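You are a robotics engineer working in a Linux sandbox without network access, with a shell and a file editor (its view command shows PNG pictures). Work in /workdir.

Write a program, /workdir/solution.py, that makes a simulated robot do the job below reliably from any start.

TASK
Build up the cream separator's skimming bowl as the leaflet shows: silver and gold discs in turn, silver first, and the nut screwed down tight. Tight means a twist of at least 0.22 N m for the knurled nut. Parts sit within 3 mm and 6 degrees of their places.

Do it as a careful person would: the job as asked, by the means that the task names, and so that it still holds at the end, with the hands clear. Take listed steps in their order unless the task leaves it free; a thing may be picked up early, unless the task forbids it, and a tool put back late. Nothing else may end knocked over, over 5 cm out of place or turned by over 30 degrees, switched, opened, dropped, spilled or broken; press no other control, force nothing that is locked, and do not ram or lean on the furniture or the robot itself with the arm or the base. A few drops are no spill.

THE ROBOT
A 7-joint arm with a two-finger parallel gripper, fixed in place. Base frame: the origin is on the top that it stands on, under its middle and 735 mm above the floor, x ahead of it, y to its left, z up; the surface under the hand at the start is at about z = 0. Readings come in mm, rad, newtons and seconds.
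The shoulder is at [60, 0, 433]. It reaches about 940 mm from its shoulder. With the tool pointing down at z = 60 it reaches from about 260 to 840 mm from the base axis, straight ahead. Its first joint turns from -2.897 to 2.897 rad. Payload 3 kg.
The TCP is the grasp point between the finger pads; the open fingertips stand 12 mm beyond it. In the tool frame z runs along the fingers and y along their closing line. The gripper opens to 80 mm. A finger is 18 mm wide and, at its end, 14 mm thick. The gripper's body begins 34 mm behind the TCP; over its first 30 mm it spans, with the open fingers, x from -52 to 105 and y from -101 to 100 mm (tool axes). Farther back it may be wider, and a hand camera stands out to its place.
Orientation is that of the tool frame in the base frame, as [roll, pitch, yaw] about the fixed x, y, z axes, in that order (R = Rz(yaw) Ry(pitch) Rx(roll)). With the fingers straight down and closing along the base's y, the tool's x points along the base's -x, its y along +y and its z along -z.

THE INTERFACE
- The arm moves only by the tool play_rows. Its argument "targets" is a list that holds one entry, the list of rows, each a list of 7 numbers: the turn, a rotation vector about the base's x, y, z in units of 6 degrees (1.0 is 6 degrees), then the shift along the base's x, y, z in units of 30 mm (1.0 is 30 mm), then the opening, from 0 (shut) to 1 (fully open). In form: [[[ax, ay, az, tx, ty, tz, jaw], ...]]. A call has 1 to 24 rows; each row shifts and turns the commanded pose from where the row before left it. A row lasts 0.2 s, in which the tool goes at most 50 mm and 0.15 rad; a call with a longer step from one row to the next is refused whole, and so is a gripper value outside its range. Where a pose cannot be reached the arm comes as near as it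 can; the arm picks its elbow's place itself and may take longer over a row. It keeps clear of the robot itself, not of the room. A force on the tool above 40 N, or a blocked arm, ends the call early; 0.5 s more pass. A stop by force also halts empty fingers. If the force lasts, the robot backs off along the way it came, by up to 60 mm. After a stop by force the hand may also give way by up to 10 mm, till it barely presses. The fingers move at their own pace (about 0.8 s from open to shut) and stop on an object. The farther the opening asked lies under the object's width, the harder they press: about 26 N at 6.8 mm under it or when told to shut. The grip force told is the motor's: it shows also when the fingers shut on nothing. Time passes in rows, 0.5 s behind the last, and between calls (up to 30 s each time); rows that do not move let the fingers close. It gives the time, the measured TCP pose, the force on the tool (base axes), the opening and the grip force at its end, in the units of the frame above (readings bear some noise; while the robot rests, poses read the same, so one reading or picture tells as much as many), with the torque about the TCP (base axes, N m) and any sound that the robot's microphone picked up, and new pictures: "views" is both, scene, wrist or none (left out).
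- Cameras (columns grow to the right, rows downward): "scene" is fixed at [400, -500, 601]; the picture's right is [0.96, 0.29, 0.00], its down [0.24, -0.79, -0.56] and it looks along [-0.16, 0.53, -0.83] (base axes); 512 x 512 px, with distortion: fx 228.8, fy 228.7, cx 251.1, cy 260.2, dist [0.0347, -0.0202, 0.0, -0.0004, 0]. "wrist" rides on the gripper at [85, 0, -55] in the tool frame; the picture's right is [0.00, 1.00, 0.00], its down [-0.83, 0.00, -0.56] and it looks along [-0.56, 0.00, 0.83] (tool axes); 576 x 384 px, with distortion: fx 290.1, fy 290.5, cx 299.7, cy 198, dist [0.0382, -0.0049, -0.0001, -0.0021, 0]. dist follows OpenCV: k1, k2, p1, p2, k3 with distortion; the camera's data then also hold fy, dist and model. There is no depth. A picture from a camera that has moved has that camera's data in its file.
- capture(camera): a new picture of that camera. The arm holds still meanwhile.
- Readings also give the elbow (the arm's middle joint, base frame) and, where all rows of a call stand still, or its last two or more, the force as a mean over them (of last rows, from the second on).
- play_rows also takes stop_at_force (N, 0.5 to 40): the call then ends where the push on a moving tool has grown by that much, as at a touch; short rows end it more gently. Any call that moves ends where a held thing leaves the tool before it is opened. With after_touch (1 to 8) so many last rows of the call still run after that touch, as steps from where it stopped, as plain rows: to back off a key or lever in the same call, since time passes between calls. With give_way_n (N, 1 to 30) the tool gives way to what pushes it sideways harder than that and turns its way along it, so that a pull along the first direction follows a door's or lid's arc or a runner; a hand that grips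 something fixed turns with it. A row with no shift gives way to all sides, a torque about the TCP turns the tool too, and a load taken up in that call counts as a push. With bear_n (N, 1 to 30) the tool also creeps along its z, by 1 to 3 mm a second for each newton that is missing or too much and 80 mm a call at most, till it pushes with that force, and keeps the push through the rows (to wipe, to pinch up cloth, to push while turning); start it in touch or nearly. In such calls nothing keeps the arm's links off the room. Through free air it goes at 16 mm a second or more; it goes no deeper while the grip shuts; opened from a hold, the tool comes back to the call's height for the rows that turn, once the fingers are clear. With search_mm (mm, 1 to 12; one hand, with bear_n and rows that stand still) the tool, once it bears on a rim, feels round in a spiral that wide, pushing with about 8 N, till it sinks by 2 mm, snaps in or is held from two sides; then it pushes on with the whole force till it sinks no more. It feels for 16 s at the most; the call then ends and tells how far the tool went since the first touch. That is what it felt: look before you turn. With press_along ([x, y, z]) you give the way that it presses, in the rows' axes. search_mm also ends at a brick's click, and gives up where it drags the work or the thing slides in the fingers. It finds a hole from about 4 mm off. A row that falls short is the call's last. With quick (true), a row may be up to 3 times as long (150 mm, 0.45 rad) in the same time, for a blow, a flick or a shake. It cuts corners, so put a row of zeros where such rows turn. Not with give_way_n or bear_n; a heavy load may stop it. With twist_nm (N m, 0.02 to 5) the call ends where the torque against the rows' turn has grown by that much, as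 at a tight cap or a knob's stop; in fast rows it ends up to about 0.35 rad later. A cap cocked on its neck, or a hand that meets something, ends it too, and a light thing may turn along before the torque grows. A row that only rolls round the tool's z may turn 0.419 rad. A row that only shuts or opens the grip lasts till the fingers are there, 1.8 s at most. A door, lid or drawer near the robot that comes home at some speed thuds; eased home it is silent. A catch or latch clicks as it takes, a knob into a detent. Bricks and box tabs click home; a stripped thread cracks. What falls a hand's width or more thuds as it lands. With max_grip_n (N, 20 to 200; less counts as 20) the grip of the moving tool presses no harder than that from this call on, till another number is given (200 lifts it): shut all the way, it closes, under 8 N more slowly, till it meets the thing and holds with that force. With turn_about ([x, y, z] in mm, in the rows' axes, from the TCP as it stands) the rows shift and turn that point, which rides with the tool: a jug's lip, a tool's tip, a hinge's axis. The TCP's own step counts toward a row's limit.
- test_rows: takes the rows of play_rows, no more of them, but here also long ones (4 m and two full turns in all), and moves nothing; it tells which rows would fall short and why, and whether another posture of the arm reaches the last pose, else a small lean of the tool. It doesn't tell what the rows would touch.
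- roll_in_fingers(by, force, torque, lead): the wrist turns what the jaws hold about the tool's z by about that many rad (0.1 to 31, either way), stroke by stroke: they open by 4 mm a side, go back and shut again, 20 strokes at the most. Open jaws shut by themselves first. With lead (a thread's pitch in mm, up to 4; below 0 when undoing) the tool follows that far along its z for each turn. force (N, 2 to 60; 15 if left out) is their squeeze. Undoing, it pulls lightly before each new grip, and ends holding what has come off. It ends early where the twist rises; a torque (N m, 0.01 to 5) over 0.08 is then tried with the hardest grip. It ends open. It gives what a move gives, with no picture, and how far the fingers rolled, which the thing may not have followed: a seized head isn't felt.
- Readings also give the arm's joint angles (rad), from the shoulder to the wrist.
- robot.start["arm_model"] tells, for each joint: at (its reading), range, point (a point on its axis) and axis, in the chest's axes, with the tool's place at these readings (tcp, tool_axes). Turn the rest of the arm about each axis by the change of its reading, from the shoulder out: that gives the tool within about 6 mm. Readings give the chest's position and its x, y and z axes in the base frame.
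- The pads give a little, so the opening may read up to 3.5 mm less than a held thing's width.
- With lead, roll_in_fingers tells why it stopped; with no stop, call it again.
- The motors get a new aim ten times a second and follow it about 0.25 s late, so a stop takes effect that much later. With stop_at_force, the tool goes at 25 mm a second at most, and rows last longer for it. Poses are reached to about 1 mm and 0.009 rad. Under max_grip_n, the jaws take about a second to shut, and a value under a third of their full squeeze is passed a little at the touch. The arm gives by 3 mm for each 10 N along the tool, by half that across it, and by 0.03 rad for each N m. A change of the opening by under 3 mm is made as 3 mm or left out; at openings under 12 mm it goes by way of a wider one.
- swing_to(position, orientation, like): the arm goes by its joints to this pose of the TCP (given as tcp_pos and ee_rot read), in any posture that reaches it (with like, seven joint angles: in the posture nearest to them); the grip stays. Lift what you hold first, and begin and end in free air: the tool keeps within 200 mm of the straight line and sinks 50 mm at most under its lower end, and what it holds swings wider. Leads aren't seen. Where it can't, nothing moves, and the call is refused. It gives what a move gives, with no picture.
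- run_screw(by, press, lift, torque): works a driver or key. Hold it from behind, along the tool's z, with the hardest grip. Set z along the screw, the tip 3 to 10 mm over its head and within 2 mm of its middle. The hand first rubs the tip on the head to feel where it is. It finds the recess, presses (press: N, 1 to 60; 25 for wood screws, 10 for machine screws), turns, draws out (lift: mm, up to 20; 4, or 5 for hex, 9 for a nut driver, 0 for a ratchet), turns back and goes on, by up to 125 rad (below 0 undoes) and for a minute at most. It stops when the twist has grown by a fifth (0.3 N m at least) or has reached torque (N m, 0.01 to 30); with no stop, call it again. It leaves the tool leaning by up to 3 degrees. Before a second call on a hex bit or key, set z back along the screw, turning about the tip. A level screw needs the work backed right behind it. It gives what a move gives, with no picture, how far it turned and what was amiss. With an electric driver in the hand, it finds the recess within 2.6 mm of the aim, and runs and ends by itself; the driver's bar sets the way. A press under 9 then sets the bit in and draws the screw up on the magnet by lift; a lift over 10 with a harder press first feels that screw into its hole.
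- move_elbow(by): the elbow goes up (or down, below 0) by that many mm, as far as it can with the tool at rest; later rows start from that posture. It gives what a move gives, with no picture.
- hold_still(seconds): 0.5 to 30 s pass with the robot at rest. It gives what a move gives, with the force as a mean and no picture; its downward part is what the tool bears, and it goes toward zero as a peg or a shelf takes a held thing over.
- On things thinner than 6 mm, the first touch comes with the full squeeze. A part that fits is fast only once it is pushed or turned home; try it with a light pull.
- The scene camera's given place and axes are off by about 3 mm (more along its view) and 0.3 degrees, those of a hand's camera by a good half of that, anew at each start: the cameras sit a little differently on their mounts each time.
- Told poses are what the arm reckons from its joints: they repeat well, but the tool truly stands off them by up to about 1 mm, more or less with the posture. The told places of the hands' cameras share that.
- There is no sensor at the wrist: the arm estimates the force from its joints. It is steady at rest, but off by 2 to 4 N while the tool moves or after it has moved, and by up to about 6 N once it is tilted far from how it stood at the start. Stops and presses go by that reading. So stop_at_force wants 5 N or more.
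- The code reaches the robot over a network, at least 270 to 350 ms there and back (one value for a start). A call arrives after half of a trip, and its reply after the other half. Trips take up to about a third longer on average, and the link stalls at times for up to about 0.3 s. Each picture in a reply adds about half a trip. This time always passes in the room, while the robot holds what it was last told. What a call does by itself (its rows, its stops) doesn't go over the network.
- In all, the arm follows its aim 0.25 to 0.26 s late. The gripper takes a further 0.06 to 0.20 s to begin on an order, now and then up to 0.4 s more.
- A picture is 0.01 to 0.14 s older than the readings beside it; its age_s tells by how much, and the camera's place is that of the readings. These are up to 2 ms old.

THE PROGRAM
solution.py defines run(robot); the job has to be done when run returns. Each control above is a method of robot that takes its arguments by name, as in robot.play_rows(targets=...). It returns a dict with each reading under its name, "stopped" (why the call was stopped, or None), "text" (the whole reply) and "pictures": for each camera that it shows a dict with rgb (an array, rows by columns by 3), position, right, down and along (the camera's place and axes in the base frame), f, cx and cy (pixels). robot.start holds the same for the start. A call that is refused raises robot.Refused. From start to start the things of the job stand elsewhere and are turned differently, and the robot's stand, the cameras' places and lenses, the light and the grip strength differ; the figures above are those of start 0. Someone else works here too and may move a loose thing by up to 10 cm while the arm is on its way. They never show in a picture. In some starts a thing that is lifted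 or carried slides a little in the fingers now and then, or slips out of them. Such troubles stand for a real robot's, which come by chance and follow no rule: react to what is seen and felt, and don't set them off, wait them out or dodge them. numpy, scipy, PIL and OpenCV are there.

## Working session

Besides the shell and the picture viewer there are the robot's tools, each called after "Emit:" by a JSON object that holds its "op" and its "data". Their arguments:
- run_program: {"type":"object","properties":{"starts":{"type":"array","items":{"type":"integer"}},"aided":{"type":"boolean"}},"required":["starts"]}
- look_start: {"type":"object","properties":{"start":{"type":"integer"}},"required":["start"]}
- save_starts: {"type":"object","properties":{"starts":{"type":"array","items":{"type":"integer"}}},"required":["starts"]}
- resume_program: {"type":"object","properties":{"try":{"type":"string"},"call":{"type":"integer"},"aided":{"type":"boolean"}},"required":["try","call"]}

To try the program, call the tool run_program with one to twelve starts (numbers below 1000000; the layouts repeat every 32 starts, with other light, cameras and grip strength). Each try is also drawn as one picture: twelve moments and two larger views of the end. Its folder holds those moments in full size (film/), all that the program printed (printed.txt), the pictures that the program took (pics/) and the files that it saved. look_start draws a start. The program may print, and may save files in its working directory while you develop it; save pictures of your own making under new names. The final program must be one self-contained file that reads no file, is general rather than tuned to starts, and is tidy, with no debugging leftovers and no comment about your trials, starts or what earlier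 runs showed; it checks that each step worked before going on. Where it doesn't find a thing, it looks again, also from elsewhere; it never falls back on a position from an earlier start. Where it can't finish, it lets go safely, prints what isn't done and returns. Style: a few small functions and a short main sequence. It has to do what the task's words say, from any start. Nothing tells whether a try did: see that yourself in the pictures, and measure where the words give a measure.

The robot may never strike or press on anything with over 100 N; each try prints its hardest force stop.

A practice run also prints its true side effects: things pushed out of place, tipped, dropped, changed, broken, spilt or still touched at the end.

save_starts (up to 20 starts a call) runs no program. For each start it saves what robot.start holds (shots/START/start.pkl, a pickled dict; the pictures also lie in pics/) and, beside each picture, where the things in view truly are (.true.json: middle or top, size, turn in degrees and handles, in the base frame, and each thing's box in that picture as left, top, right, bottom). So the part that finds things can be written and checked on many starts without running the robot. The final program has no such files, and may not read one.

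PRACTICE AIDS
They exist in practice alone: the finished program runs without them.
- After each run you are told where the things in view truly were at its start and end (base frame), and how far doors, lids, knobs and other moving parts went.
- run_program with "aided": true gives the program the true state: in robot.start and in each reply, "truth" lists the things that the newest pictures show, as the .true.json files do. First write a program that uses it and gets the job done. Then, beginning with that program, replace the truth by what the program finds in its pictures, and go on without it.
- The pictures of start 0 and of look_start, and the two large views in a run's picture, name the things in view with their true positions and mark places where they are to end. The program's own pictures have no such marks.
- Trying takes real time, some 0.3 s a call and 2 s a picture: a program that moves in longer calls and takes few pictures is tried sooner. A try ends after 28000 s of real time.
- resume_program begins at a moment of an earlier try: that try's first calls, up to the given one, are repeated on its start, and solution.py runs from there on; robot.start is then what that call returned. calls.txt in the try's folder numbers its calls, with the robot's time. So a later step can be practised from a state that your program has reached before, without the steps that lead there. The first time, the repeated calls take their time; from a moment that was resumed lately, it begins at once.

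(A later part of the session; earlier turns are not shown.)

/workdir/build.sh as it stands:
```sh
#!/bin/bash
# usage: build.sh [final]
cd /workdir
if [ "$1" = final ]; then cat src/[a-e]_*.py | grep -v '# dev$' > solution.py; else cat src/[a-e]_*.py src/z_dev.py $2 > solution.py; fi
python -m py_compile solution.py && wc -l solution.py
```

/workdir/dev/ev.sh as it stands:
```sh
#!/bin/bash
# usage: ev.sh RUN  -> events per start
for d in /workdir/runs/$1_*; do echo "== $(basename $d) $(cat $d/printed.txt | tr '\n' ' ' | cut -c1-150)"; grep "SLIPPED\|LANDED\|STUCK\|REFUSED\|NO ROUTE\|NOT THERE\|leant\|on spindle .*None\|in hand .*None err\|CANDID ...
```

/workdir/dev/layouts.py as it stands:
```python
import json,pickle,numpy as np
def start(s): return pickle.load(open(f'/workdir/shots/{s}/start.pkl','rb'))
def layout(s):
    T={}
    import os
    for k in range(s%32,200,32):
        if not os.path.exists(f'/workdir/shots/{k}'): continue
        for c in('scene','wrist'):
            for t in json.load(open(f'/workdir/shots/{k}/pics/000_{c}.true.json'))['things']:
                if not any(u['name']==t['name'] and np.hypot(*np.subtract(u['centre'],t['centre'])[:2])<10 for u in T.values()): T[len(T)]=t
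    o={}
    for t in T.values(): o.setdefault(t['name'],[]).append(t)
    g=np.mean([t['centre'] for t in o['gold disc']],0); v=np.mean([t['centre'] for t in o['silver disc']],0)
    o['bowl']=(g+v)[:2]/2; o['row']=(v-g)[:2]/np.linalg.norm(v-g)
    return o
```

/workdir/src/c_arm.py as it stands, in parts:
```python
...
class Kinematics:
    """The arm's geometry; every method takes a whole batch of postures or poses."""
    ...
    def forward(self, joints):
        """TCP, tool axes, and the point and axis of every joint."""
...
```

Emit:
{"op": "run_program", "data": {"starts": [5,33,48,49,50,51,52,53,55,56,60,61], "aided": true}}

```text
start 5: the program ran to its end; ended at 760 s after 283 calls; force stops 0; side effects: none; picture: runs/034_start5/film.png
truly, at the start (base frame, mm): milk distributor middle [456.0, 149.0, 32.0], turned -116.0 degrees; silver disc middle [643.0, 240.0, 36.0], turned -135.0 degrees; silver disc middle [707.0, 177.0, 36.0], turned -135.0 degrees; silver disc middle [580.0, 177.0, 36.0], turned -135.0 degrees; silver disc middle [643.0, 113.0, 36.0], turned -135.0 degrees; gold disc middle [290.0, -113.0, 36.0], turned -135.0 degrees; gold disc middle [354.0, -177.0, 36.0], turned -135.0 degrees; gold disc middle [226.0, -177.0, 36.0], turned -135.0 degrees; gold disc middle [290.0, -240.0, 36.0], turned -135.0 degrees; top disc middle [285.0, 65.0, 16.0], turned -55.0 degrees; bowl hood middle [623.0, -18.0, 38.0], turned 111.0 degrees; knurled nut middle [126.0, -188.0, 9.0], turned -96.0 degrees; bowl bottom middle [467.0, 0.0, 66.0], turned -135.0 degrees; skimming bowl leaflet middle [696.0, -213.0, 133.0], turned -137.0 degrees
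truly, at the end (base frame, mm): bowl hood middle [467.0, 0.0, 70.0], turned 118.0 degrees; knurled nut middle [467.0, 0.0, 117.0], turned -38.0 degrees; bowl bottom middle [467.0, 0.0, 66.0], turned -136.0 degrees; skimming bowl leaflet middle [696.0, -213.0, 133.0], turned -137.0 degrees
The bowl is built up and its nut is tight.
end t 759.4

start 33: the program ran to its end; ended at 733 s after 274 calls; force stops 0; side effects: none; picture: runs/034_start33/film.png
truly, at the start (base frame, mm): milk distributor middle [387.0, 472.0, 32.0], turned -28.0 degrees; silver disc middle [235.0, 775.0, 36.0], turned -90.0 degrees; silver disc middle [325.0, 775.0, 36.0], turned -90.0 degrees; silver disc middle [235.0, 685.0, 36.0], turned -90.0 degrees; silver disc middle [325.0, 685.0, 36.0], turned -90.0 degrees; gold disc middle [235.0, 275.0, 36.0], turned -90.0 degrees; gold disc middle [325.0, 275.0, 36.0], turned -90.0 degrees; gold disc middle [235.0, 185.0, 36.0], turned -90.0 degrees; gold disc middle [325.0, 185.0, 36.0], turned -90.0 degrees; top disc middle [138.0, 401.0, 16.0], turned -13.0 degrees; bowl hood middle [392.0, 584.0, 38.0], turned -171.0 degrees; knurled nut middle [187.0, 113.0, 9.0], turned -36.0 degrees; bowl bottom middle [280.0, 480.0, 66.0], turned -90.0 degrees
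truly, at the end (base frame, mm): bowl hood middle [280.0, 480.0, 70.0], turned -165.0 degrees; knurled nut middle [280.0, 480.0, 117.0], turned -108.0 degrees; bowl bottom middle [280.0, 480.0, 66.0], turned -91.0 degrees; skimming bowl leaflet middle [563.0, 599.0, 133.0], turned -85.0 degrees
The bowl is built up and its nut is tight.
end t 733.1

start 48: the program ran to its end; ended at 1054 s after 402 calls; force stops 0; side effects: none; picture: runs/034_start48/film.png
truly, at the start (base frame, mm): milk distributor middle [392.0, 376.0, 32.0], turned 112.0 degrees; silver disc middle [235.0, 675.0, 36.0], turned -90.0 degrees; silver disc middle [325.0, 675.0, 36.0], turned -90.0 degrees; silver disc middle [235.0, 585.0, 36.0], turned -90.0 degrees; silver disc middle [325.0, 585.0, 36.0], turned -90.0 degrees; gold disc middle [235.0, 175.0, 36.0], turned -90.0 degrees; gold disc middle [325.0, 175.0, 36.0], turned -90.0 degrees; gold disc middle [235.0, 85.0, 36.0], turned -90.0 degrees; gold disc middle [325.0, 85.0, 36.0], turned -90.0 degrees; top disc middle [67.0, 516.0, 16.0], turned 92.0 degrees; bowl hood middle [137.0, 422.0, 38.0], turned -109.0 degrees; knurled nut middle [232.0, 284.0, 9.0], turned -34.0 degrees; bowl bottom middle [280.0, 380.0, 66.0], turned -90.0 degrees
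truly, at the end (base frame, mm): bowl hood middle [281.0, 380.0, 70.0], turned -136.0 degrees; knurled nut middle [280.0, 380.0, 117.0], turned -85.0 degrees; bowl bottom middle [280.0, 380.0, 66.0], turned -91.0 degrees; skimming bowl leaflet middle [572.0, 355.0, 133.0], turned -92.0 degrees
The bowl is built up and its nut is tight.
end t 1054.3

start 49: the program ran to its end; ended at 732 s after 273 calls; force stops 0; side effects: none; picture: runs/034_start49/film.png
truly, at the start (base frame, mm): milk distributor middle [444.0, 442.0, 32.0], turned 175.0 degrees; silver disc middle [285.0, 775.0, 36.0], turned -90.0 degrees; silver disc middle [375.0, 775.0, 36.0], turned -90.0 degrees; silver disc middle [285.0, 685.0, 36.0], turned -90.0 degrees; silver disc middle [375.0, 685.0, 36.0], turned -90.0 degrees; gold disc middle [285.0, 275.0, 36.0], turned -90.0 degrees; gold disc middle [375.0, 275.0, 36.0], turned -90.0 degrees; gold disc middle [285.0, 185.0, 36.0], turned -90.0 degrees; gold disc middle [375.0, 185.0, 36.0], turned -90.0 degrees; top disc middle [161.0, 470.0, 16.0], turned 94.0 degrees; bowl hood middle [160.0, 639.0, 38.0], turned -130.0 degrees; knurled nut middle [456.0, 351.0, 9.0], turned 109.0 degrees; bowl bottom middle [330.0, 480.0, 66.0], turned -90.0 degrees
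truly, at the end (base frame, mm): bowl hood middle [331.0, 480.0, 70.0], turned -156.0 degrees; knurled nut middle [330.0, 480.0, 117.0], turned 112.0 degrees; bowl bottom middle [330.0, 480.0, 66.0], turned -91.0 degrees; skimming bowl leaflet middle [661.0, 539.0, 133.0], turned -89.0 degrees
The bowl is built up and its nut is tight.
end t 732.2

start 50: the program ran to its end; ended at 726 s after 274 calls; force stops 0; side effects: none; picture: runs/034_start50/film.png
truly, at the start (base frame, mm): milk distributor middle [405.0, 228.0, 32.0], turned 5.0 degrees; silver disc middle [235.0, 625.0, 36.0], turned -90.0 degrees; silver disc middle [325.0, 625.0, 36.0], turned -90.0 degrees; silver disc middle [235.0, 535.0, 36.0], turned -90.0 degrees; silver disc middle [325.0, 535.0, 36.0], turned -90.0 degrees; gold disc middle [235.0, 125.0, 36.0], turned -90.0 degrees; gold disc middle [325.0, 125.0, 36.0], turned -90.0 degrees; gold disc middle [235.0, 35.0, 36.0], turned -90.0 degrees; gold disc middle [325.0, 35.0, 36.0], turned -90.0 degrees; top disc middle [77.0, 383.0, 16.0], turned 133.0 degrees; bowl hood middle [433.0, 556.0, 38.0], turned -176.0 degrees; knurled nut middle [334.0, 454.0, 9.0], turned -90.0 degrees; skimming bowl leaflet middle [580.0, 281.0, 133.0], turned -87.0 degrees
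truly, at the end (base frame, mm): bowl hood middle [280.0, 330.0, 70.0], turned -180.0 degrees; knurled nut middle [280.0, 330.0, 117.0], turned -101.0 degrees; bowl bottom middle [280.0, 330.0, 66.0], turned -91.0 degrees; skimming bowl leaflet middle [580.0, 281.0, 133.0], turned -87.0 degrees
The bowl is built up and its nut is tight.
end t 725.9

start 51: the program ran to its end; ended at 723 s after 275 calls; force stops 0; side effects: none; picture: runs/034_start51/film.png
truly, at the start (base frame, mm): milk distributor middle [302.0, 585.0, 32.0], turned -22.0 degrees; silver disc middle [573.0, 665.0, 36.0], turned -135.0 degrees; silver disc middle [636.0, 601.0, 36.0], turned -135.0 degrees; silver disc middle [509.0, 601.0, 36.0], turned -135.0 degrees; silver disc middle [573.0, 538.0, 36.0], turned -135.0 degrees; gold disc middle [219.0, 311.0, 36.0], turned -135.0 degrees; gold disc middle [283.0, 248.0, 36.0], turned -135.0 degrees; gold disc middle [156.0, 248.0, 36.0], turned -135.0 degrees; gold disc middle [219.0, 184.0, 36.0], turned -135.0 degrees; top disc middle [190.0, 486.0, 16.0], turned -170.0 degrees; bowl hood middle [690.0, 431.0, 38.0], turned 82.0 degrees; knurled nut middle [232.0, 407.0, 9.0], turned 6.0 degrees; bowl bottom middle [396.0, 424.0, 66.0], turned -135.0 degrees; skimming bowl leaflet middle [553.0, 143.0, 133.0], turned -141.0 degrees
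truly, at the end (base frame, mm): bowl hood middle [396.0, 424.0, 70.0], turned 96.0 degrees; knurled nut middle [396.0, 424.0, 117.0], turned -17.0 degrees; bowl bottom middle [396.0, 424.0, 66.0], turned -136.0 degrees; skimming bowl leaflet middle [553.0, 143.0, 133.0], turned -141.0 degrees
The bowl is built up and its nut is tight.
end t 723.3

start 52: the program ran to its end; ended at 710 s after 272 calls; force stops 0; side effects: none; picture: runs/034_start52/film.png
truly, at the start (base frame, mm): milk distributor middle [149.0, 399.0, 32.0], turned -101.0 degrees; silver disc middle [235.0, 725.0, 36.0], turned -90.0 degrees; silver disc middle [325.0, 725.0, 36.0], turned -90.0 degrees; silver disc middle [235.0, 635.0, 36.0], turned -90.0 degrees; silver disc middle [325.0, 635.0, 36.0], turned -90.0 degrees; gold disc middle [235.0, 225.0, 36.0], turned -90.0 degrees; gold disc middle [325.0, 225.0, 36.0], turned -90.0 degrees; gold disc middle [235.0, 135.0, 36.0], turned -90.0 degrees; gold disc middle [325.0, 135.0, 36.0], turned -90.0 degrees; top disc middle [388.0, 310.0, 16.0], turned 118.0 degrees; bowl hood middle [484.0, 715.0, 38.0], turned 89.0 degrees; knurled nut middle [287.0, 544.0, 9.0], turned -24.0 degrees; bowl bottom middle [280.0, 430.0, 66.0], turned -90.0 degrees; skimming bowl leaflet middle [597.0, 399.0, 133.0], turned -92.0 degrees
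truly, at the end (base frame, mm): bowl hood middle [280.0, 430.0, 70.0], turned -25.0 degrees; knurled nut middle [280.0, 430.0, 117.0], turned -36.0 degrees; bowl bottom middle [280.0, 430.0, 66.0], turned -91.0 degrees; skimming bowl leaflet middle [597.0, 399.0, 133.0], turned -92.0 degrees
The bowl is built up and its nut is tight.
end t 709.4

start 53: the program ran to its end; ended at 744 s after 289 calls; force stops 0; side effects: none; picture: runs/034_start53/film.png
truly, at the start (base frame, mm): milk distributor middle [439.0, 392.0, 32.0], turned 109.0 degrees; silver disc middle [285.0, 775.0, 36.0], turned -90.0 degrees; silver disc middle [375.0, 775.0, 36.0], turned -90.0 degrees; silver disc middle [285.0, 685.0, 36.0], turned -90.0 degrees; silver disc middle [375.0, 685.0, 36.0], turned -90.0 degrees; gold disc middle [285.0, 275.0, 36.0], turned -90.0 degrees; gold disc middle [375.0, 275.0, 36.0], turned -90.0 degrees; gold disc middle [285.0, 185.0, 36.0], turned -90.0 degrees; gold disc middle [375.0, 185.0, 36.0], turned -90.0 degrees; top disc middle [220.0, 390.0, 16.0], turned -100.0 degrees; bowl hood middle [47.0, 591.0, 38.0], turned 59.0 degrees; knurled nut middle [382.0, 591.0, 9.0], turned -59.0 degrees; washing soda tin middle [670.0, -120.0, 65.0], turned -90.0 degrees
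truly, at the end (base frame, mm): bowl hood middle [330.0, 480.0, 70.0], turned 23.0 degrees; knurled nut middle [330.0, 480.0, 117.0], turned -68.0 degrees; bowl bottom middle [330.0, 480.0, 66.0], turned -91.0 degrees; skimming bowl leaflet middle [618.0, 533.0, 133.0], turned -98.0 degrees
The bowl is built up and its nut is tight.
end t 744.1

start 55: the program ran to its end; ended at 853 s after 319 calls; force stops 0; side effects: none; picture: runs/034_start55/film.png
truly, at the start (base frame, mm): milk distributor middle [158.0, 413.0, 32.0], turned 0.0 degrees; silver disc middle [235.0, 675.0, 36.0], turned -90.0 degrees; silver disc middle [325.0, 675.0, 36.0], turned -90.0 degrees; silver disc middle [235.0, 585.0, 36.0], turned -90.0 degrees; silver disc middle [325.0, 585.0, 36.0], turned -90.0 degrees; gold disc middle [235.0, 175.0, 36.0], turned -90.0 degrees; gold disc middle [325.0, 175.0, 36.0], turned -90.0 degrees; gold disc middle [235.0, 85.0, 36.0], turned -90.0 degrees; gold disc middle [325.0, 85.0, 36.0], turned -90.0 degrees; top disc middle [271.0, 502.0, 16.0], turned -16.0 degrees; bowl hood middle [403.0, 470.0, 38.0], turned -30.0 degrees; knurled nut middle [82.0, 342.0, 9.0], turned -137.0 degrees; skimming bowl leaflet middle [606.0, 437.0, 133.0], turned -92.0 degrees; bowl bottom middle [280.0, 380.0, 66.0], turned -90.0 degrees
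truly, at the end (base frame, mm): bowl hood middle [280.0, 380.0, 70.0], turned -170.0 degrees; knurled nut middle [280.0, 380.0, 117.0], turned 170.0 degrees; bowl bottom middle [280.0, 380.0, 66.0], turned -91.0 degrees; skimming bowl leaflet middle [612.0, 436.0, 133.0], turned -94.0 degrees
The bowl is built up and its nut is tight.
end t 852.7

start 56: the program ran to its end; ended at 709 s after 272 calls; force stops 0; side effects: none; picture: runs/034_start56/film.png
truly, at the start (base frame, mm): milk distributor middle [342.0, 221.0, 32.0], turned -146.0 degrees; silver disc middle [679.0, 347.0, 36.0], turned -135.0 degrees; silver disc middle [742.0, 283.0, 36.0], turned -135.0 degrees; silver disc middle [615.0, 283.0, 36.0], turned -135.0 degrees; silver disc middle [679.0, 219.0, 36.0], turned -135.0 degrees; gold disc middle [325.0, -7.0, 36.0], turned -135.0 degrees; gold disc middle [389.0, -71.0, 36.0], turned -135.0 degrees; gold disc middle [262.0, -71.0, 36.0], turned -135.0 degrees; gold disc middle [325.0, -134.0, 36.0], turned -135.0 degrees; top disc middle [561.0, 21.0, 16.0], turned 39.0 degrees; bowl hood middle [658.0, 81.0, 38.0], turned -145.0 degrees; knurled nut middle [470.0, -39.0, 9.0], turned -21.0 degrees; bowl bottom middle [502.0, 106.0, 66.0], turned -135.0 degrees; skimming bowl leaflet middle [701.0, -145.0, 133.0], turned -137.0 degrees
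truly, at the end (base frame, mm): bowl hood middle [502.0, 106.0, 70.0], turned -139.0 degrees; knurled nut middle [502.0, 106.0, 117.0], turned -10.0 degrees; bowl bottom middle [502.0, 106.0, 66.0], turned -136.0 degrees; skimming bowl leaflet middle [701.0, -145.0, 133.0], turned -137.0 degrees
The bowl is built up and its nut is tight.
end t 708.6

start 60: the program ran to its end; ended at 762 s after 292 calls; force stops 0; side effects: none; picture: runs/034_start60/film.png
truly, at the start (base frame, mm): milk distributor middle [199.0, 552.0, 32.0], turned 160.0 degrees; silver disc middle [285.0, 725.0, 36.0], turned -90.0 degrees; silver disc middle [375.0, 725.0, 36.0], turned -90.0 degrees; silver disc middle [285.0, 635.0, 36.0], turned -90.0 degrees; silver disc middle [375.0, 635.0, 36.0], turned -90.0 degrees; gold disc middle [285.0, 225.0, 36.0], turned -90.0 degrees; gold disc middle [375.0, 225.0, 36.0], turned -90.0 degrees; gold disc middle [285.0, 135.0, 36.0], turned -90.0 degrees; gold disc middle [375.0, 135.0, 36.0], turned -90.0 degrees; top disc middle [180.0, 361.0, 16.0], turned -160.0 degrees; bowl hood middle [454.0, 480.0, 38.0], turned 77.0 degrees; knurled nut middle [498.0, 100.0, 9.0], turned 154.0 degrees; skimming bowl leaflet middle [648.0, 394.0, 133.0], turned -90.0 degrees; bowl bottom middle [330.0, 430.0, 66.0], turned -90.0 degrees
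truly, at the end (base frame, mm): bowl hood middle [330.0, 429.0, 70.0], turned 83.0 degrees; knurled nut middle [330.0, 430.0, 117.0], turned -168.0 degrees; bowl bottom middle [330.0, 430.0, 66.0], turned -91.0 degrees; skimming bowl leaflet middle [648.0, 394.0, 133.0], turned -90.0 degrees
The bowl is built up and its nut is tight.
end t 762.2

start 61: the program ran to its end; ended at 712 s after 272 calls; force stops 0; side effects: none; picture: runs/034_start61/film.png
truly, at the start (base frame, mm): milk distributor middle [143.0, 499.0, 32.0], turned -141.0 degrees; silver disc middle [235.0, 725.0, 36.0], turned -90.0 degrees; silver disc middle [325.0, 725.0, 36.0], turned -90.0 degrees; silver disc middle [235.0, 635.0, 36.0], turned -90.0 degrees; silver disc middle [325.0, 635.0, 36.0], turned -90.0 degrees; gold disc middle [235.0, 225.0, 36.0], turned -90.0 degrees; gold disc middle [325.0, 225.0, 36.0], turned -90.0 degrees; gold disc middle [235.0, 135.0, 36.0], turned -90.0 degrees; gold disc middle [325.0, 135.0, 36.0], turned -90.0 degrees; top disc middle [424.0, 433.0, 16.0], turned 160.0 degrees; bowl hood middle [446.0, 254.0, 38.0], turned -103.0 degrees; knurled nut middle [178.0, 334.0, 9.0], turned 107.0 degrees; washing soda tin middle [620.0, -170.0, 65.0], turned -90.0 degrees; bowl bottom middle [280.0, 430.0, 66.0], turned -90.0 degrees
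truly, at the end (base frame, mm): bowl hood middle [281.0, 430.0, 70.0], turned -75.0 degrees; knurled nut middle [280.0, 430.0, 117.0], turned 90.0 degrees; bowl bottom middle [280.0, 430.0, 66.0], turned -91.0 degrees; skimming bowl leaflet middle [608.0, 509.0, 133.0], turned -91.0 degrees
The bowl is built up and its nut is tight.
end t 711.8
```

```bash
cd /workdir; cp -r src bak/src_034; dev/ev.sh 034 170 | grep -v "CANDIDATE" | head -70
```

```text
== 034_start33 The bowl is built up and its nut is tight. end t 733.1 
187 in hand [0.0 0.0 0.0] None err ([-0.93 0.96 0.12] 0)
270 in hand [0.0 0.0 0.0] None err ([-0.85 1.12 0.57] 0)
== 034_start48 The bowl is built up and its nut is tight. end t 1054.3 
186 in hand [0.0 0.0 0.0] None err ([-0.41 -0.71 0.71] 0)
268 in hand [0.0 0.0 0.0] None err ([-0.51 -0.95 -1.23] 4)
495 SLIPPED hood at [136.2, 421.4, 124.4] F[-0.7, -0.5, -1.1] w3.2 stopped in row 4: the held thing left the tool 
500 LANDED (((137.00 421.00 38.00) 0 (0.00 76.00)))
554 SLIPPED nut at [231.6, 284.5, 82.6] F[-0.1, 0.8, -1.2] w0.0 stopped in row 5: the held thing left the tool 
559 LANDED (((173.00 295.00 9.00) 180 (0.00 17.00)))
570 LANDED (((173.00 295.00 9.00) 180 (0.00 17.00)))
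580 LANDED (((173.00 295.00 9.00) 180 (0.00 17.00)))
600 FALLEN nut [172.56 294.44 10.0] 180 0 0.88 (knurled nut (173.00 295.00 9.00) 180 (0.00 17.00))
610 WAY nut 180 -> 90 tilts -30 60 slant 0.00 [106.19 479.61 0.0]
621 TAKEN at [174.0, 298.8, 17.9] F[-1.1, 0.7, 0.1] w0.0   [173.6 298.3 16.93]
646 FALLEN nut [178.8 369.2 10.0] 180 0 0.88 (knurled nut (179.00 369.00 9.00) 180 (0.00 17.00))
646 WAY nut 180 -> 90 tilts -30 60 slant 0.00 [106.19 479.61 0.0]
666 TAKEN at [177.0, 372.8, 17.9] F[-0.9, 0.9, -0.3] w32.9   [176.8 372.66 16.93]
668 REFUSED [99.26 479.61 115.7] [1.79 0.67 0.0 2.15 -1.2 1.14 -0.35] from [1.28 0.45 0.07 2.41 -0.56 0.76 -3.38]
668 REFUSED [99.5 477.81 115.7] [1.77 0.62 0.0 2.27 -1.48 1.05 -0.29] from [1.28 0.45 0.07 2.41 -0.56 0.76 -3.38]
668 REFUSED [99.79 482.26 115.7] [1.77 0.77 0.0 1.94 -0.84 1.32 -0.37] from [1.28 0.45 0.07 2.41 -0.56 0.76 -3.38]
668 REFUSED [100.19 476.14 115.7] [1.74 0.57 0.0 2.37 -1.8 0.99 -0.22] from [1.28 0.45 0.07 2.41 -0.56 0.76 -3.38]
677 PUT at [177.1, 372.4, 17.7] F[-1.4, 1.6, 1.6] w32.9   [176.8 372.66 16.93]
703 FALLEN nut [178.6 368.4 10.0] 180 0 0.87 (knurled nut (179.00 369.00 9.00) 180 (0.00 17.00))
703 WAY nut 180 -> 90 tilts -30 60 slant 0.00 [106.19 479.61 0.0]
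723 TAKEN at [176.9, 371.5, 18.2] F[-1.3, 1.9, 0.5] w32.9   [176.6 371.86 16.93]
725 REFUSED [101.29 484.51 115.7] [1.71 0.87 0.0 1.72 -0.55 1.51 -0.33] from [1.29 0.45 0.07 2.42 -0.56 0.76 -3.38]
725 REFUSED [101.29 474.71 115.7] [1.69 0.54 0.0 2.45 -2.15 0.96 -0.15] from [1.29 0.45 0.07 2.42 -0.56 0.76 -3.38]
725 REFUSED [102.73 473.61 115.7] [1.63 0.52 0.0 2.51 -2.52 0.95 -0.08] from [1.29 0.45 0.07 2.42 -0.56 0.76 -3.38]
739 PUT at [103.6, 486.1, 22.2] F[0.4, 2.7, 1.4] w32.2   [103.54 486.01 20.7]
760 FALLEN nut [103.4 476.1 16.7] 90 296 0.77 (knurled nut (105.00 476.00 16.00) 90 (-7.00 39.00))
760 WAY nut 90 -> 0 tilts -37.50 52.50 slant 0.00 [106.19 479.61 0.0]
781 TAKEN at [105.2, 472.0, 24.1] F[0.9, -0.9, 2.4] w33.4   [105.53 471.72 23.05]
783 REFUSED [109.36 474.11 108.45] [1.33 0.52 0.0 2.43 2.26 0.79 0.18] from [1.49 0.47 -0.03 2.39 2.27 0.44 -2.77]
783 REFUSED [112.54 479.61 108.45] [1.21 0.68 0.0 2.1 1.0 1.08 0.39] from [1.49 0.47 -0.03 2.39 2.27 0.44 -2.77]
783 REFUSED [112.05 482.04 108.45] [1.24 0.76 0.0 1.91 0.68 1.26 0.36] from [1.49 0.47 -0.03 2.39 2.27 0.44 -2.77]
783 REFUSED [110.68 484.09 108.45] [1.31 0.84 0.0 1.73 0.41 1.42 0.27] from [1.49 0.47 -0.03 2.39 2.27 0.44 -2.77]
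792 PUT at [105.9, 472.0, 24.3] F[1.0, -0.8, 0.4] w33.4   [105.53 471.72 23.05]
816 FALLEN nut [103.6 476.6 16.7] 90 292 0.74 (knurled nut (105.00 476.00 16.00) 90 (-7.00 39.00))
816 WAY nut 90 -> 0 tilts -37.50 52.50 slant 0.00 [106.19 479.61 0.0]
837 TAKEN at [105.4, 472.2, 24.5] F[-0.6, -0.4, 4.8] w33.4   [105.42 472.08 23.05]
839 SLIPPED nut at [105.5, 471.8, 90.9] F[0.9, -0.4, -0.6] w0.0 stopped in row 5: the held thing left the tool 
== 034_start49 The bowl is built up and its nut is tight. end t 732.2 
188 in hand [0.0 0.0 0.0] None err ([-0.07 0.96 0.41] 0)
== 034_start5 The bowl is built up and its nut is tight. end t 759.4 
182 in hand [0.0 0.0 0.0] None err ([-0.12 -0.33 0.53] 0)
263 in hand [0.0 0.0 0.0] None err ([0.28 -0.31 0.43] 0)
490 NOT THERE None
493 LANDED (((562.00 -73.00 38.00) 0 (0.00 76.00)))
== 034_start50 The bowl is built up and its nut is tight. end t 725.9 
187 in hand [0.0 0.0 0.0] None err ([-1.05 0.88 0.28] 0)
271 in hand [0.0 0.0 0.0] None err ([-0.72 0.65 0.0] 0)
== 034_start51 The bowl is built up and its nut is tight. end t 723.3 
185 in hand [0.0 0.0 0.0] None err ([1.31 -0.34 0.29] 0)
266 in hand [0.0 0.0 0.0] None err ([1.34 0.16 -0.18] 0)
== 034_start52 The bowl is built up and its nut is tight. end t 709.4 
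183 in hand [0.0 0.0 0.0] None err ([-1.26 -1.24 0.62] 0)
263 in hand [0.0 0.0 0.0] None err ([-0.58 -1.32 -1.06] 1)
== 034_start53 The bowl is built up and its nut is tight. end t 744.1 
177 in hand [0.0 0.0 0.0] None err ([0.57 0.95 -0.17] 0)
258 in hand [0.0 0.0 0.0] None err ([0.85 0.74 0.42] 0)
436 NOT THERE None
441 LANDED (((178.00 466.00 16.00) 0 (0.00 33.00)))
457 SLIPPED top disc at [177.0, 466.3, 115.9] F[4.2, 0.2, -0.9] w0.0 stopped in row 6: the held thing left the tool 
461 LANDED (((178.00 473.00 16.00) 0 (0.00 33.00)))
== 034_start55 The bowl is built up and its nut is tight. end t 852.7 
181 in hand [0.0 0.0 0.0] None err ([-1.5 2.36 -0.12] 1)
263 in hand [0.0 0.0 0.0] None err ([-0.86 0.82 -0.23] 0)
485 SLIPPED hood at [313.5, 415.0, 229.5] F[-0.5, -2.5, -0.3] w3.6 the held thing left the tool 
488 LANDED (((425.00 551.00 34.00) 115 (-23.00 90.00)))
```

```bash
cd /workdir; for d in runs/034_*; do echo "$(basename $d): $(grep 'on spindle' $d/log.txt | sed -E 's/^[0-9]+ on spindle ([a-z]+).*\(\[[-0-9.]+ [-0-9.]+ ([-0-9.]+)\] ([0-9.]+).*/\1:\2\/\3/' | cut -c1-22 | tr '\n' ' ')"; done | cut -c1-330; grep -h "rose to the torque" runs/034_*/log.txt | cut -c1-260 | head -4
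```

```text
034_start33: distributor:0.0/0.43 silver:0.0/0.42 gold:1.5/0.42 silver:0.0/0.55 gold:1.5/0.48 silver:0.0/0.44 gold:1.5/0.46 silver:1.5/0.56 gold:1.5/0.44 top:1.5/0.39 hood:0.0/0.82 nut:0.0/0.81 nut:0.0/0.88 
034_start48: distributor:1.5/0.56 silver:0.0/0.43 gold:0.0/0.47 silver:0.0/0.58 gold:0.0/0.49 silver:1.5/0.53 gold:0.0/0.57 silver:1.5/0.56 gold:1.5/0.49 top:0.0/0.36 hood:0.0/0.84 nut:0.0/0.81 nut:0.0/0.91 
034_start49: distributor:0.0/0.49 silver:3.0/0.36 gold:1.5/0.49 silver:1.5/0.55 gold:0.0/0.56 silver:1.5/0.60 gold:0.0/0.60 silver:1.5/0.57 gold:0.0/0.44 top:0.0/0.32 hood:0.0/0.88 nut:0.0/0.81 nut:0.0/0.89 
034_start5: distributor:0.0/0.48 silver:1.5/0.44 gold:1.5/0.35 silver:1.5/0.50 gold:1.5/0.49 silver:1.5/0.49 gold:3.0/0.47 silver:1.5/0.55 gold:3.0/0.54 top:0.0/0.33 hood:0.0/0.81 nut:0.0/0.79 nut:0.0/0.93 
034_start50: distributor:1.5/0.44 silver:1.5/0.35 gold:1.5/0.51 silver:0.0/0.62 gold:0.0/0.36 silver:1.5/0.51 gold:1.5/0.53 silver:1.5/0.50 gold:1.5/0.43 top:0.0/0.41 hood:0.0/0.85 nut:0.0/0.79 nut:0.0/0.96 
034_start51: distributor:0.0/0.33 silver:0.0/0.56 gold:0.0/0.49 silver:1.5/0.50 gold:1.5/0.54 silver:1.5/0.59 gold:1.5/0.61 silver:1.5/0.66 gold:0.0/0.56 top:0.0/0.39 hood:0.0/0.85 nut:0.0/0.78 nut:0.0/0.98 
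034_start52: distributor:1.5/0.49 silver:1.5/0.53 gold:1.5/0.51 silver:3.0/0.53 gold:1.5/0.42 silver:1.5/0.55 gold:1.5/0.52 silver:0.0/0.56 gold:1.5/0.58 top:0.0/0.35 hood:0.0/0.71 nut:0.0/0.78 nut:0.0/0.93 
034_start53: distributor:1.5/0.34 silver:1.5/0.49 gold:0.0/0.46 silver:1.5/0.44 gold:1.5/0.56 silver:0.0/0.61 gold:1.5/0.52 silver:0.0/0.50 gold:0.0/0.39 top:0.0/0.36 hood:0.0/0.85 nut:0.0/0.81 nut:0.0/0.92 
034_start55: distributor:1.5/0.48 silver:1.5/0.52 gold:1.5/0.47 silver:1.5/0.42 gold:1.5/0.50 silver:1.5/0.50 gold:1.5/0.48 silver:0.0/0.49 gold:1.5/0.54 top:0.0/0.42 hood:0.0/0.81 nut:0.0/0.79 nut:0.0/0.96 
034_start56: distributor:0.0/0.50 silver:0.0/0.55 gold:1.5/0.54 silver:1.5/0.56 gold:1.5/0.60 silver:1.5/0.60 gold:0.0/0.57 silver:1.5/0.48 gold:1.5/0.35 top:1.5/0.42 hood:0.0/0.81 nut:0.0/0.86 nut:0.0/0.95 
034_start60: distributor:1.5/0.47 silver:1.5/0.54 gold:1.5/0.59 silver:1.5/0.61 gold:1.5/0.52 silver:1.5/0.55 gold:1.5/0.56 silver:1.5/0.56 gold:1.5/0.52 top:0.0/0.44 hood:0.0/0.73 nut:0.0/0.79 nut:1.5/0.95 
034_start61: distributor:0.0/0.47 silver:0.0/0.50 gold:3.0/0.44 silver:1.5/0.54 gold:1.5/0.50 silver:1.5/0.57 gold:1.5/0.52 silver:1.5/0.55 gold:1.5/0.55 top:0.0/0.33 hood:0.0/0.82 nut:0.0/0.80 nut:0.0/0.89 
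727 . at [280.2, 480.1, 122.5] F[-0.4, -2.9, 0.0] w51.5 the twist at the wrist rose to the torque asked for ['fingers rolled: 4.922', 'strokes: 4'] [1.03 0.54 0.09 2.26 -0.13 0.35 0.65]
1047 . at [280.2, 379.3, 124.2] F[0.4, 1.0, 0.1] w49.5 the twist at the wrist rose to the torque asked for ['fingers rolled: 2.723', 'strokes: 3'] [1.35 0.41 -0.22 2.54 0.46 0.22 1.59]
726 . at [329.7, 479.7, 123.7] F[-1.0, 0.2, -0.7] w49.3 the twist at the wrist rose to the torque asked for ['fingers rolled: 3.211', 'strokes: 4'] [0.88 0.58 0.15 2.18 -0.18 0.4 -0.11]
753 . at [466.2, -0.1, 121.8] F[-0.6, 0.5, -0.7] w51.2 the twist at the wrist rose to the torque asked for ['fingers rolled: 4.346', 'strokes: 4'] [0.04 0.36 -0.02 2.66 0.07 0.11 0.0]
```

```bash
cd /workdir; awk '$1>=556 && $1<=582' runs/034_start48/log.txt | cut -c1-190; grep -i "refus" runs/034_start48/calls.txt | cut -c1-500 | head -3; sed -n '255,262p' runs/034_start48/calls.txt | cut -c1-250
```

```text
556 . at [231.6, 284.5, 82.6] F[-0.3, 0.6, -1.3] w47.7   [1.02 0.45 0.0 2.82 -0.01 -0.13 0.12]
558 . at [231.2, 284.4, 169.8] F[0.4, 1.4, -1.7] w47.7   [0.99 0.06 0.03 2.92 0.0 0.16 0.11]
559 . at [231.2, 284.5, 169.8] F[0.4, 1.3, -1.7] w47.7   [0.99 0.06 0.03 2.92 0.0 0.16 0.11]
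559 LANDED (((173.00 295.00 9.00) 180 (0.00 17.00)))
559 plan [231.2 284.5 0.0] (25 54 300) h 232.50 gap 167.80 spare 0.61 n 131
562 . at [264.1, 326.6, 300.3] F[0.2, -0.2, -2.6] w47.7   [0.96 -0.04 0.04 2.44 0.04 1.18 0.06]
563 . at [264.1, 326.7, 300.0] F[0.2, -0.2, -2.6] w47.7   [0.96 -0.04 0.04 2.44 0.04 1.18 0.06]
563 new nut [172.97 294.54 17.0]
563 plan [279.4 379.61 119.0] (0 0 15) h 240.00 gap 78.00 spare 0.45 n 43
563 plan [279.4 379.61 119.0] (15 0 17.50) h 232.50 gap 100.93 spare 0.63 n 43
563 plan [279.4 379.61 119.0] (-15 0 17.50) h 22.50 gap 100.93 spare 0.60 n 36
563 plan [279.4 379.61 119.0] (30 0 17.50) h 232.50 gap 100.80 spare 0.83 n 42
563 plan [279.4 379.61 119.0] (45 0 17.50) h 232.50 gap 101.14 spare 1.06 n 42
563 plan [279.4 379.61 119.0] (52.50 0 17.50) h 232.50 gap 101.47 spare 0.99 n 42
563 plan [172.97 294.54 0.0] (15 0 17.50) h 217.50 gap 9.93 spare 0.27 n 61
566 . at [173.4, 294.2, 112.9] F[-0.5, 0.4, -0.8] w47.7   [1.19 0.29 0.02 2.77 0.42 0.33 0.15]
567 . at [173.5, 294.3, 113.0] F[-0.6, 0.5, -0.8] w47.7   [1.2 0.29 0.02 2.77 0.42 0.33 0.15]
567 again nut [172.97 294.54 17.0] [172.61 294.76 17.0] 0.60 0.16 True (knurled nut (173.00 295.00 9.00) 180 (0.00 17.00))
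569 . at [173.1, 294.2, 170.4] F[0.1, 0.4, -2.6] w47.7   [1.22 0.06 -0.03 2.82 0.28 0.5 0.27]
570 . at [173.1, 294.3, 170.2] F[0.0, 0.3, -2.7] w47.7   [1.22 0.06 -0.03 2.82 0.28 0.5 0.26]
570 LANDED (((173.00 295.00 9.00) 180 (0.00 17.00)))
570 plan [173.1 294.3 0.0] (25 54 300) h 217.50 gap 152.65 spare 0.50 n 123
572 . at [216.6, 327.5, 300.0] F[-1.3, 0.3, -4.0] w47.7   [1.13 -0.12 -0.08 2.53 0.17 1.13 0.3]
573 . at [216.4, 327.7, 299.7] F[-1.3, 0.2, -4.0] w47.7   [1.13 -0.12 -0.08 2.53 0.17 1.13 0.3]
573 new nut [172.75 294.63 17.0]
573 plan [279.4 379.61 119.0] (0 0 15) h 225.00 gap 78.38 spare 0.45 n 43
573 plan [279.4 379.61 119.0] (15 0 17.50) h 210.00 gap 100.93 spare 0.61 n 43
573 plan [279.4 379.61 119.0] (-15 0 17.50) h 345.00 gap 100.58 spare 0.53 n 36
573 plan [279.4 379.61 119.0] (30 0 17.50) h 217.50 gap 100.80 spare 0.81 n 42
573 plan [279.4 379.61 119.0] (45 0 17.50) h 195.00 gap 101.14 spare 0.93 n 42
573 plan [279.4 379.61 119.0] (52.50 0 17.50) h 165.00 gap 82.35 spare 0.80 n 42
573 plan [172.75 294.63 0.0] (15 0 17.50) h 180.00 gap 9.93 spare 0.27 n 61
576 . at [173.2, 294.2, 112.6] F[-0.3, 0.1, -2.6] w47.7   [1.26 0.3 0.01 2.76 1.02 0.29 0.26]
577 . at [172.7, 294.8, 112.6] F[-0.4, 0.0, -3.0] w47.7   [1.26 0.3 0.01 2.76 1.02 0.29 0.26]
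577 again nut [172.75 294.63 17.0] [172.57 294.7 17.0] 0.56 0.13 True (knurled nut (173.00 295.00 9.00) 180 (0.00 17.00))
579 . at [172.8, 293.9, 170.2] F[0.3, 0.5, -2.5] w47.7   [1.31 0.04 -0.1 2.87 0.67 0.4 0.56]
580 . at [172.8, 293.9, 169.9] F[0.2, 0.6, -2.5] w47.7   [1.31 0.05 -0.1 2.87 0.68 0.4 0.56]
580 LANDED (((173.00 295.00 9.00) 180 (0.00 17.00)))
580 plan [172.8 293.9 0.0] (25 54 300) h 187.50 gap 133.97 spare 0.37 n 122
582 . at [226.1, 300.6, 299.6] F[-1.9, 1.6, -3.2] w47.7   [0.92 -0.22 0.01 2.66 0.36 1.04 0.56]
255 536.8 s play_rows
256 538.7 s play_rows
257 540.4 s swing_to
258 541.4 s play_rows
259 546.2 s play_rows
260 548.2 s play_rows
261 549.3 s play_rows
262 551.2 s play_rows
```

```bash
cd /workdir; grep -h REFUSED runs/0[23]*/log.txt | cut -c1-170 | awk '{k=$NF $(NF-1) $(NF-2); if(!(k in s)){s[k]=1; print}}' | head -40; dev/ev.sh 034 170 | grep -v "CANDIDATE\|in hand" | tail -22; awk '$1>=839 && $1<=860' runs/034_start48/log.txt | grep -v " \. " | cut -c1-170
```

```text
371 REFUSED [188.36 132.62 126.0] [0.43 0.24 0.0 2.94 0.98 0.77 -0.04] from [1.19 0.29 0.01 2.52 0.0 0.34 -0.51]
387 REFUSED [188.3 132.81 126.0] [0.43 0.24 0.0 2.94 0.98 0.77 -0.04] from [0.7 0.02 0.03 2.92 0.17 0.85 0.05]
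251 REFUSED [123.71 415.95 115.79] [1.5 0.52 0.0 2.26 -0.31 0.89 -3.35] from [1.42 0.63 0.04 2.16 -0.76 1.17 -0.28]
310 REFUSED [-64.89 339.41 131.8] [1.75 0.31 0.0 2.66 1.54 0.69 -2.87] from [0.98 0.76 0.05 1.85 1.66 0.51 0.8]
127 REFUSED [450.4 -48.71 124.44] [-0.45 0.5 0.0 2.74 2.33 1.27 -0.07] from [0.12 0.26 -0.0 2.64 1.71 0.44 -2.66]
485 REFUSED [484.76 -50.5 144.35] [0.27 0.91 0.0 1.84 -0.81 1.8 -0.28] from [-0.63 0.74 0.0 1.81 0.18 1.23 -2.97]
320 REFUSED [471.22 502.99 133.94] [0.89 1.11 0.0 1.05 -0.01 1.54 -3.16] from [1.17 1.13 -0.04 1.26 -1.21 1.19 -0.29]
185 REFUSED [463.95 271.75 117.87] [0.83 0.7 0.0 2.0 -0.8 1.19 -0.4] from [0.71 1.09 0.06 1.15 0.47 1.41 -2.88]
510 REFUSED [480.12 356.1 139.18] [0.61 0.54 -0.01 2.27 2.26 0.73 -0.48] from [0.65 0.51 -0.03 2.31 2.19 0.28 -2.58]
384 REFUSED [188.31 132.35 126.0] [0.43 0.24 0.0 2.94 0.98 0.77 -0.04] from [1.21 0.29 -0.01 2.52 0.01 0.33 -0.51]
668 REFUSED [99.26 479.61 115.7] [1.79 0.67 0.0 2.15 -1.2 1.14 -0.35] from [1.28 0.45 0.07 2.41 -0.56 0.76 -3.38]
783 REFUSED [109.36 474.11 108.45] [1.33 0.52 0.0 2.43 2.26 0.79 0.18] from [1.49 0.47 -0.03 2.39 2.27 0.44 -2.77]
== 034_start53 The bowl is built up and its nut is tight. end t 744.1 
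436 NOT THERE None
441 LANDED (((178.00 466.00 16.00) 0 (0.00 33.00)))
457 SLIPPED top disc at [177.0, 466.3, 115.9] F[4.2, 0.2, -0.9] w0.0 stopped in row 6: the held thing left the tool 
461 LANDED (((178.00 473.00 16.00) 0 (0.00 33.00)))
== 034_start55 The bowl is built up and its nut is tight. end t 852.7 
485 SLIPPED hood at [313.5, 415.0, 229.5] F[-0.5, -2.5, -0.3] w3.6 the held thing left the tool 
488 LANDED (((425.00 551.00 34.00) 115 (-23.00 90.00)))
508 FALLEN hood [441.5 558.01 42.04] 114 200 0.75 (bowl hood (425.00 551.00 34.00) 115 (-23.00 90.00))
520 WAY hood 114 -> 15 tilts -30 69 slant -0.12 [106.36 481.11 0.0]
535 TAKEN at [437.7, 558.1, 48.6] F[-1.0, -1.1, 0.2] w70.8   [437.41 557.63 48.91]
538 SLIPPED hood at [434.4, 568.2, 142.2] F[-1.7, 0.9, 0.4] w44.0 stopped in row 7: the held thing left the tool 
589 STUCK hood at [280.6, 379.4, 112.3] F[-0.3, -0.8, -2.4] w38.8  
632 SLIPPED nut at [81.3, 342.7, 71.7] F[-2.6, -1.4, -1.8] w3.6 stopped in row 5: the held thing left the tool 
637 LANDED (((82.00 347.00 9.00) 0 (0.00 17.00)))
== 034_start56 The bowl is built up and its nut is tight. end t 708.6 
== 034_start60 The bowl is built up and its nut is tight. end t 762.2 
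87 SLIPPED distributor at [199.4, 552.4, 156.5] F[0.8, -0.2, -1.9] w0.0 stopped in row 7: the held thing left the tool 
90 LANDED (((201.00 550.00 32.00) 0 (0.00 64.00)))
542 SLIPPED nut at [498.9, 100.8, 102.5] F[0.5, 0.3, -1.8] w0.0 stopped in row 7: the held thing left the tool 
546 LANDED (((491.00 101.00 9.00) 0 (0.00 17.00)))
== 034_start61 The bowl is built up and its nut is tight. end t 711.8 
839 SLIPPED nut at [105.5, 471.8, 90.9] F[0.9, -0.4, -0.6] w0.0 stopped in row 5: the held thing left the tool 
842 plan [279.4 379.61 0.0] (25 54 300) h 330.00 gap 150.52 spare 0.55 n 172
848 new nut [171.06 427.28 17.0]
848 plan [279.4 379.61 119.0] (0 0 15) h 292.50 gap 99.00 spare 0.45 n 43
848 plan [279.4 379.61 119.0] (15 0 17.50) h 315.00 gap 88.80 spare 0.53 n 43
848 plan [279.4 379.61 119.0] (-15 0 17.50) h 0.00 gap 100.93 spare 0.56 n 36
848 plan [279.4 379.61 119.0] (30 0 17.50) h 300.00 gap 100.80 spare 0.69 n 42
848 plan [279.4 379.61 119.0] (45 0 17.50) h 330.00 gap 85.47 spare 0.65 n 42
848 plan [279.4 379.61 119.0] (52.50 0 17.50) h 330.00 gap 87.90 spare 0.69 n 42
848 plan [171.06 427.28 0.0] (0 0 15) h 300.00 gap 8.00 spare 0.50 n 117
852 again nut [171.06 427.28 17.0] [170.88 427.06 17.0] 0.86 -0.03 True (knurled nut (172.00 428.00 9.00) 0 (0.00 17.00))
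```

```bash
cd /workdir; awk '$2>=664 && $2<=672' runs/034_start48/calls.txt; head -2 runs/034_start48/calls.txt; cat > dev/x_ref.py <<'EOF'

def run(robot):
    import pickle
    r = robot.start
    print(r['joint angles'], r['tcp_pos'])
    st = dict(r); st['arm_model'] = MODEL
    K = Kinematics(st); print(K.limits.tolist())
    for q in ([1.79, 0.67, 0.0, 2.15, -1.2, 1.14, -0.35], [1.53, 0.5, 0.0, 2.28, -0.88, 0.95, -1.86], [1.79, 0.67, 0.0, 2.15, -1.2, 1.14, -0.35]):
        q = np.array(q); tcp, tool = (v[0] for v in K.forward(q[None])[:2])
        z = K.forward(np.linspace(r['joint angles'], q, 9))[0]; print(z.round().tolist())
        try:
            r = robot.swing_to(position=tcp.tolist(), orientation=Rot.from_matrix(tool).as_euler('xyz').tolist(), like=q.tolist()); print('ok', r['joint angles'], r['t'])
        except robot.Refused as e:
            print('refused', e)
EOF
cd dev; python - <<'EOF' >> x_ref.py
from layouts import start
import numpy as np
m=start(16)['arm_model']
print('MODEL =', {k:np.array(v).tolist() for k,v in m.items()})
EOF
cd ..; ./build.sh dev dev/x_ref.py
```

```text
304 664.1 s play_rows
305 665.6 s play_rows
306 667.9 s play_rows
307 670.5 s swing_to
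1 1.7 s play_rows
2 7.0 s swing_to
1113 solution.py
```

Emit:
{"op": "resume_program", "data": {"try": "034_start48", "call": 306, "aided": true}}

```text
start 48: the program ran to its end; ended at 674 s after 3 calls; force stops 0; side effects: none; picture: runs/035_start48/film.png
truly, at the start (base frame, mm): milk distributor middle [392.0, 376.0, 32.0], turned 112.0 degrees; silver disc middle [235.0, 675.0, 36.0], turned -90.0 degrees; silver disc middle [325.0, 675.0, 36.0], turned -90.0 degrees; silver disc middle [235.0, 585.0, 36.0], turned -90.0 degrees; silver disc middle [325.0, 585.0, 36.0], turned -90.0 degrees; gold disc middle [235.0, 175.0, 36.0], turned -90.0 degrees; gold disc middle [325.0, 175.0, 36.0], turned -90.0 degrees; gold disc middle [235.0, 85.0, 36.0], turned -90.0 degrees; gold disc middle [325.0, 85.0, 36.0], turned -90.0 degrees; top disc middle [67.0, 516.0, 16.0], turned 92.0 degrees; bowl hood middle [137.0, 422.0, 38.0], turned -109.0 degrees; knurled nut middle [232.0, 284.0, 9.0], turned -34.0 degrees; bowl bottom middle [280.0, 380.0, 66.0], turned -90.0 degrees
truly, at the end (base frame, mm): bowl hood middle [281.0, 380.0, 70.0], turned -135.0 degrees; knurled nut middle [98.0, 177.0, 18.0], turned -126.0 degrees; bowl bottom middle [280.0, 380.0, 66.0], turned -90.0 degrees; skimming bowl leaflet middle [572.0, 355.0, 133.0], turned -92.0 degrees
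[1.281, 0.452, 0.073, 2.414, -0.559, 0.764, -3.379] [177.5, 372.5, 112.9]
[[-2.86234, 2.86234], [-1.72788, 1.72788], [-2.86234, 2.86234], [0.10472, 3.03687], [-2.86234, 2.86234], [-0.57596, 3.12414], [-3.64774, 2.07694]]
[[178.0, 372.0, 113.0], [170.0, 380.0, 110.0], [162.0, 390.0, 108.0], [154.0, 401.0, 107.0], [146.0, 414.0, 107.0], [137.0, 429.0, 108.0], [126.0, 445.0, 110.0], [113.0, 462.0, 112.0], [97.0, 481.0, 116.0]]
refused it found no way there; nothing moved
[[178.0, 372.0, 113.0], [177.0, 378.0, 114.0], [176.0, 384.0, 116.0], [175.0, 391.0, 119.0], [174.0, 398.0, 121.0], [173.0, 406.0, 124.0], [171.0, 414.0, 127.0], [170.0, 422.0, 131.0], [168.0, 431.0, 135.0]]
ok [1.492, 0.499, 0.037, 2.281, -0.904, 0.962, -1.847] 671.3
[[169.0, 431.0, 135.0], [161.0, 436.0, 132.0], [153.0, 442.0, 129.0], [145.0, 448.0, 127.0], [136.0, 454.0, 124.0], [127.0, 461.0, 122.0], [118.0, 467.0, 120.0], [108.0, 474.0, 118.0], [97.0, 481.0, 116.0]]
ok [1.616, 0.539, 0.009, 2.274, -1.115, 0.899, -0.929] 673.6
```

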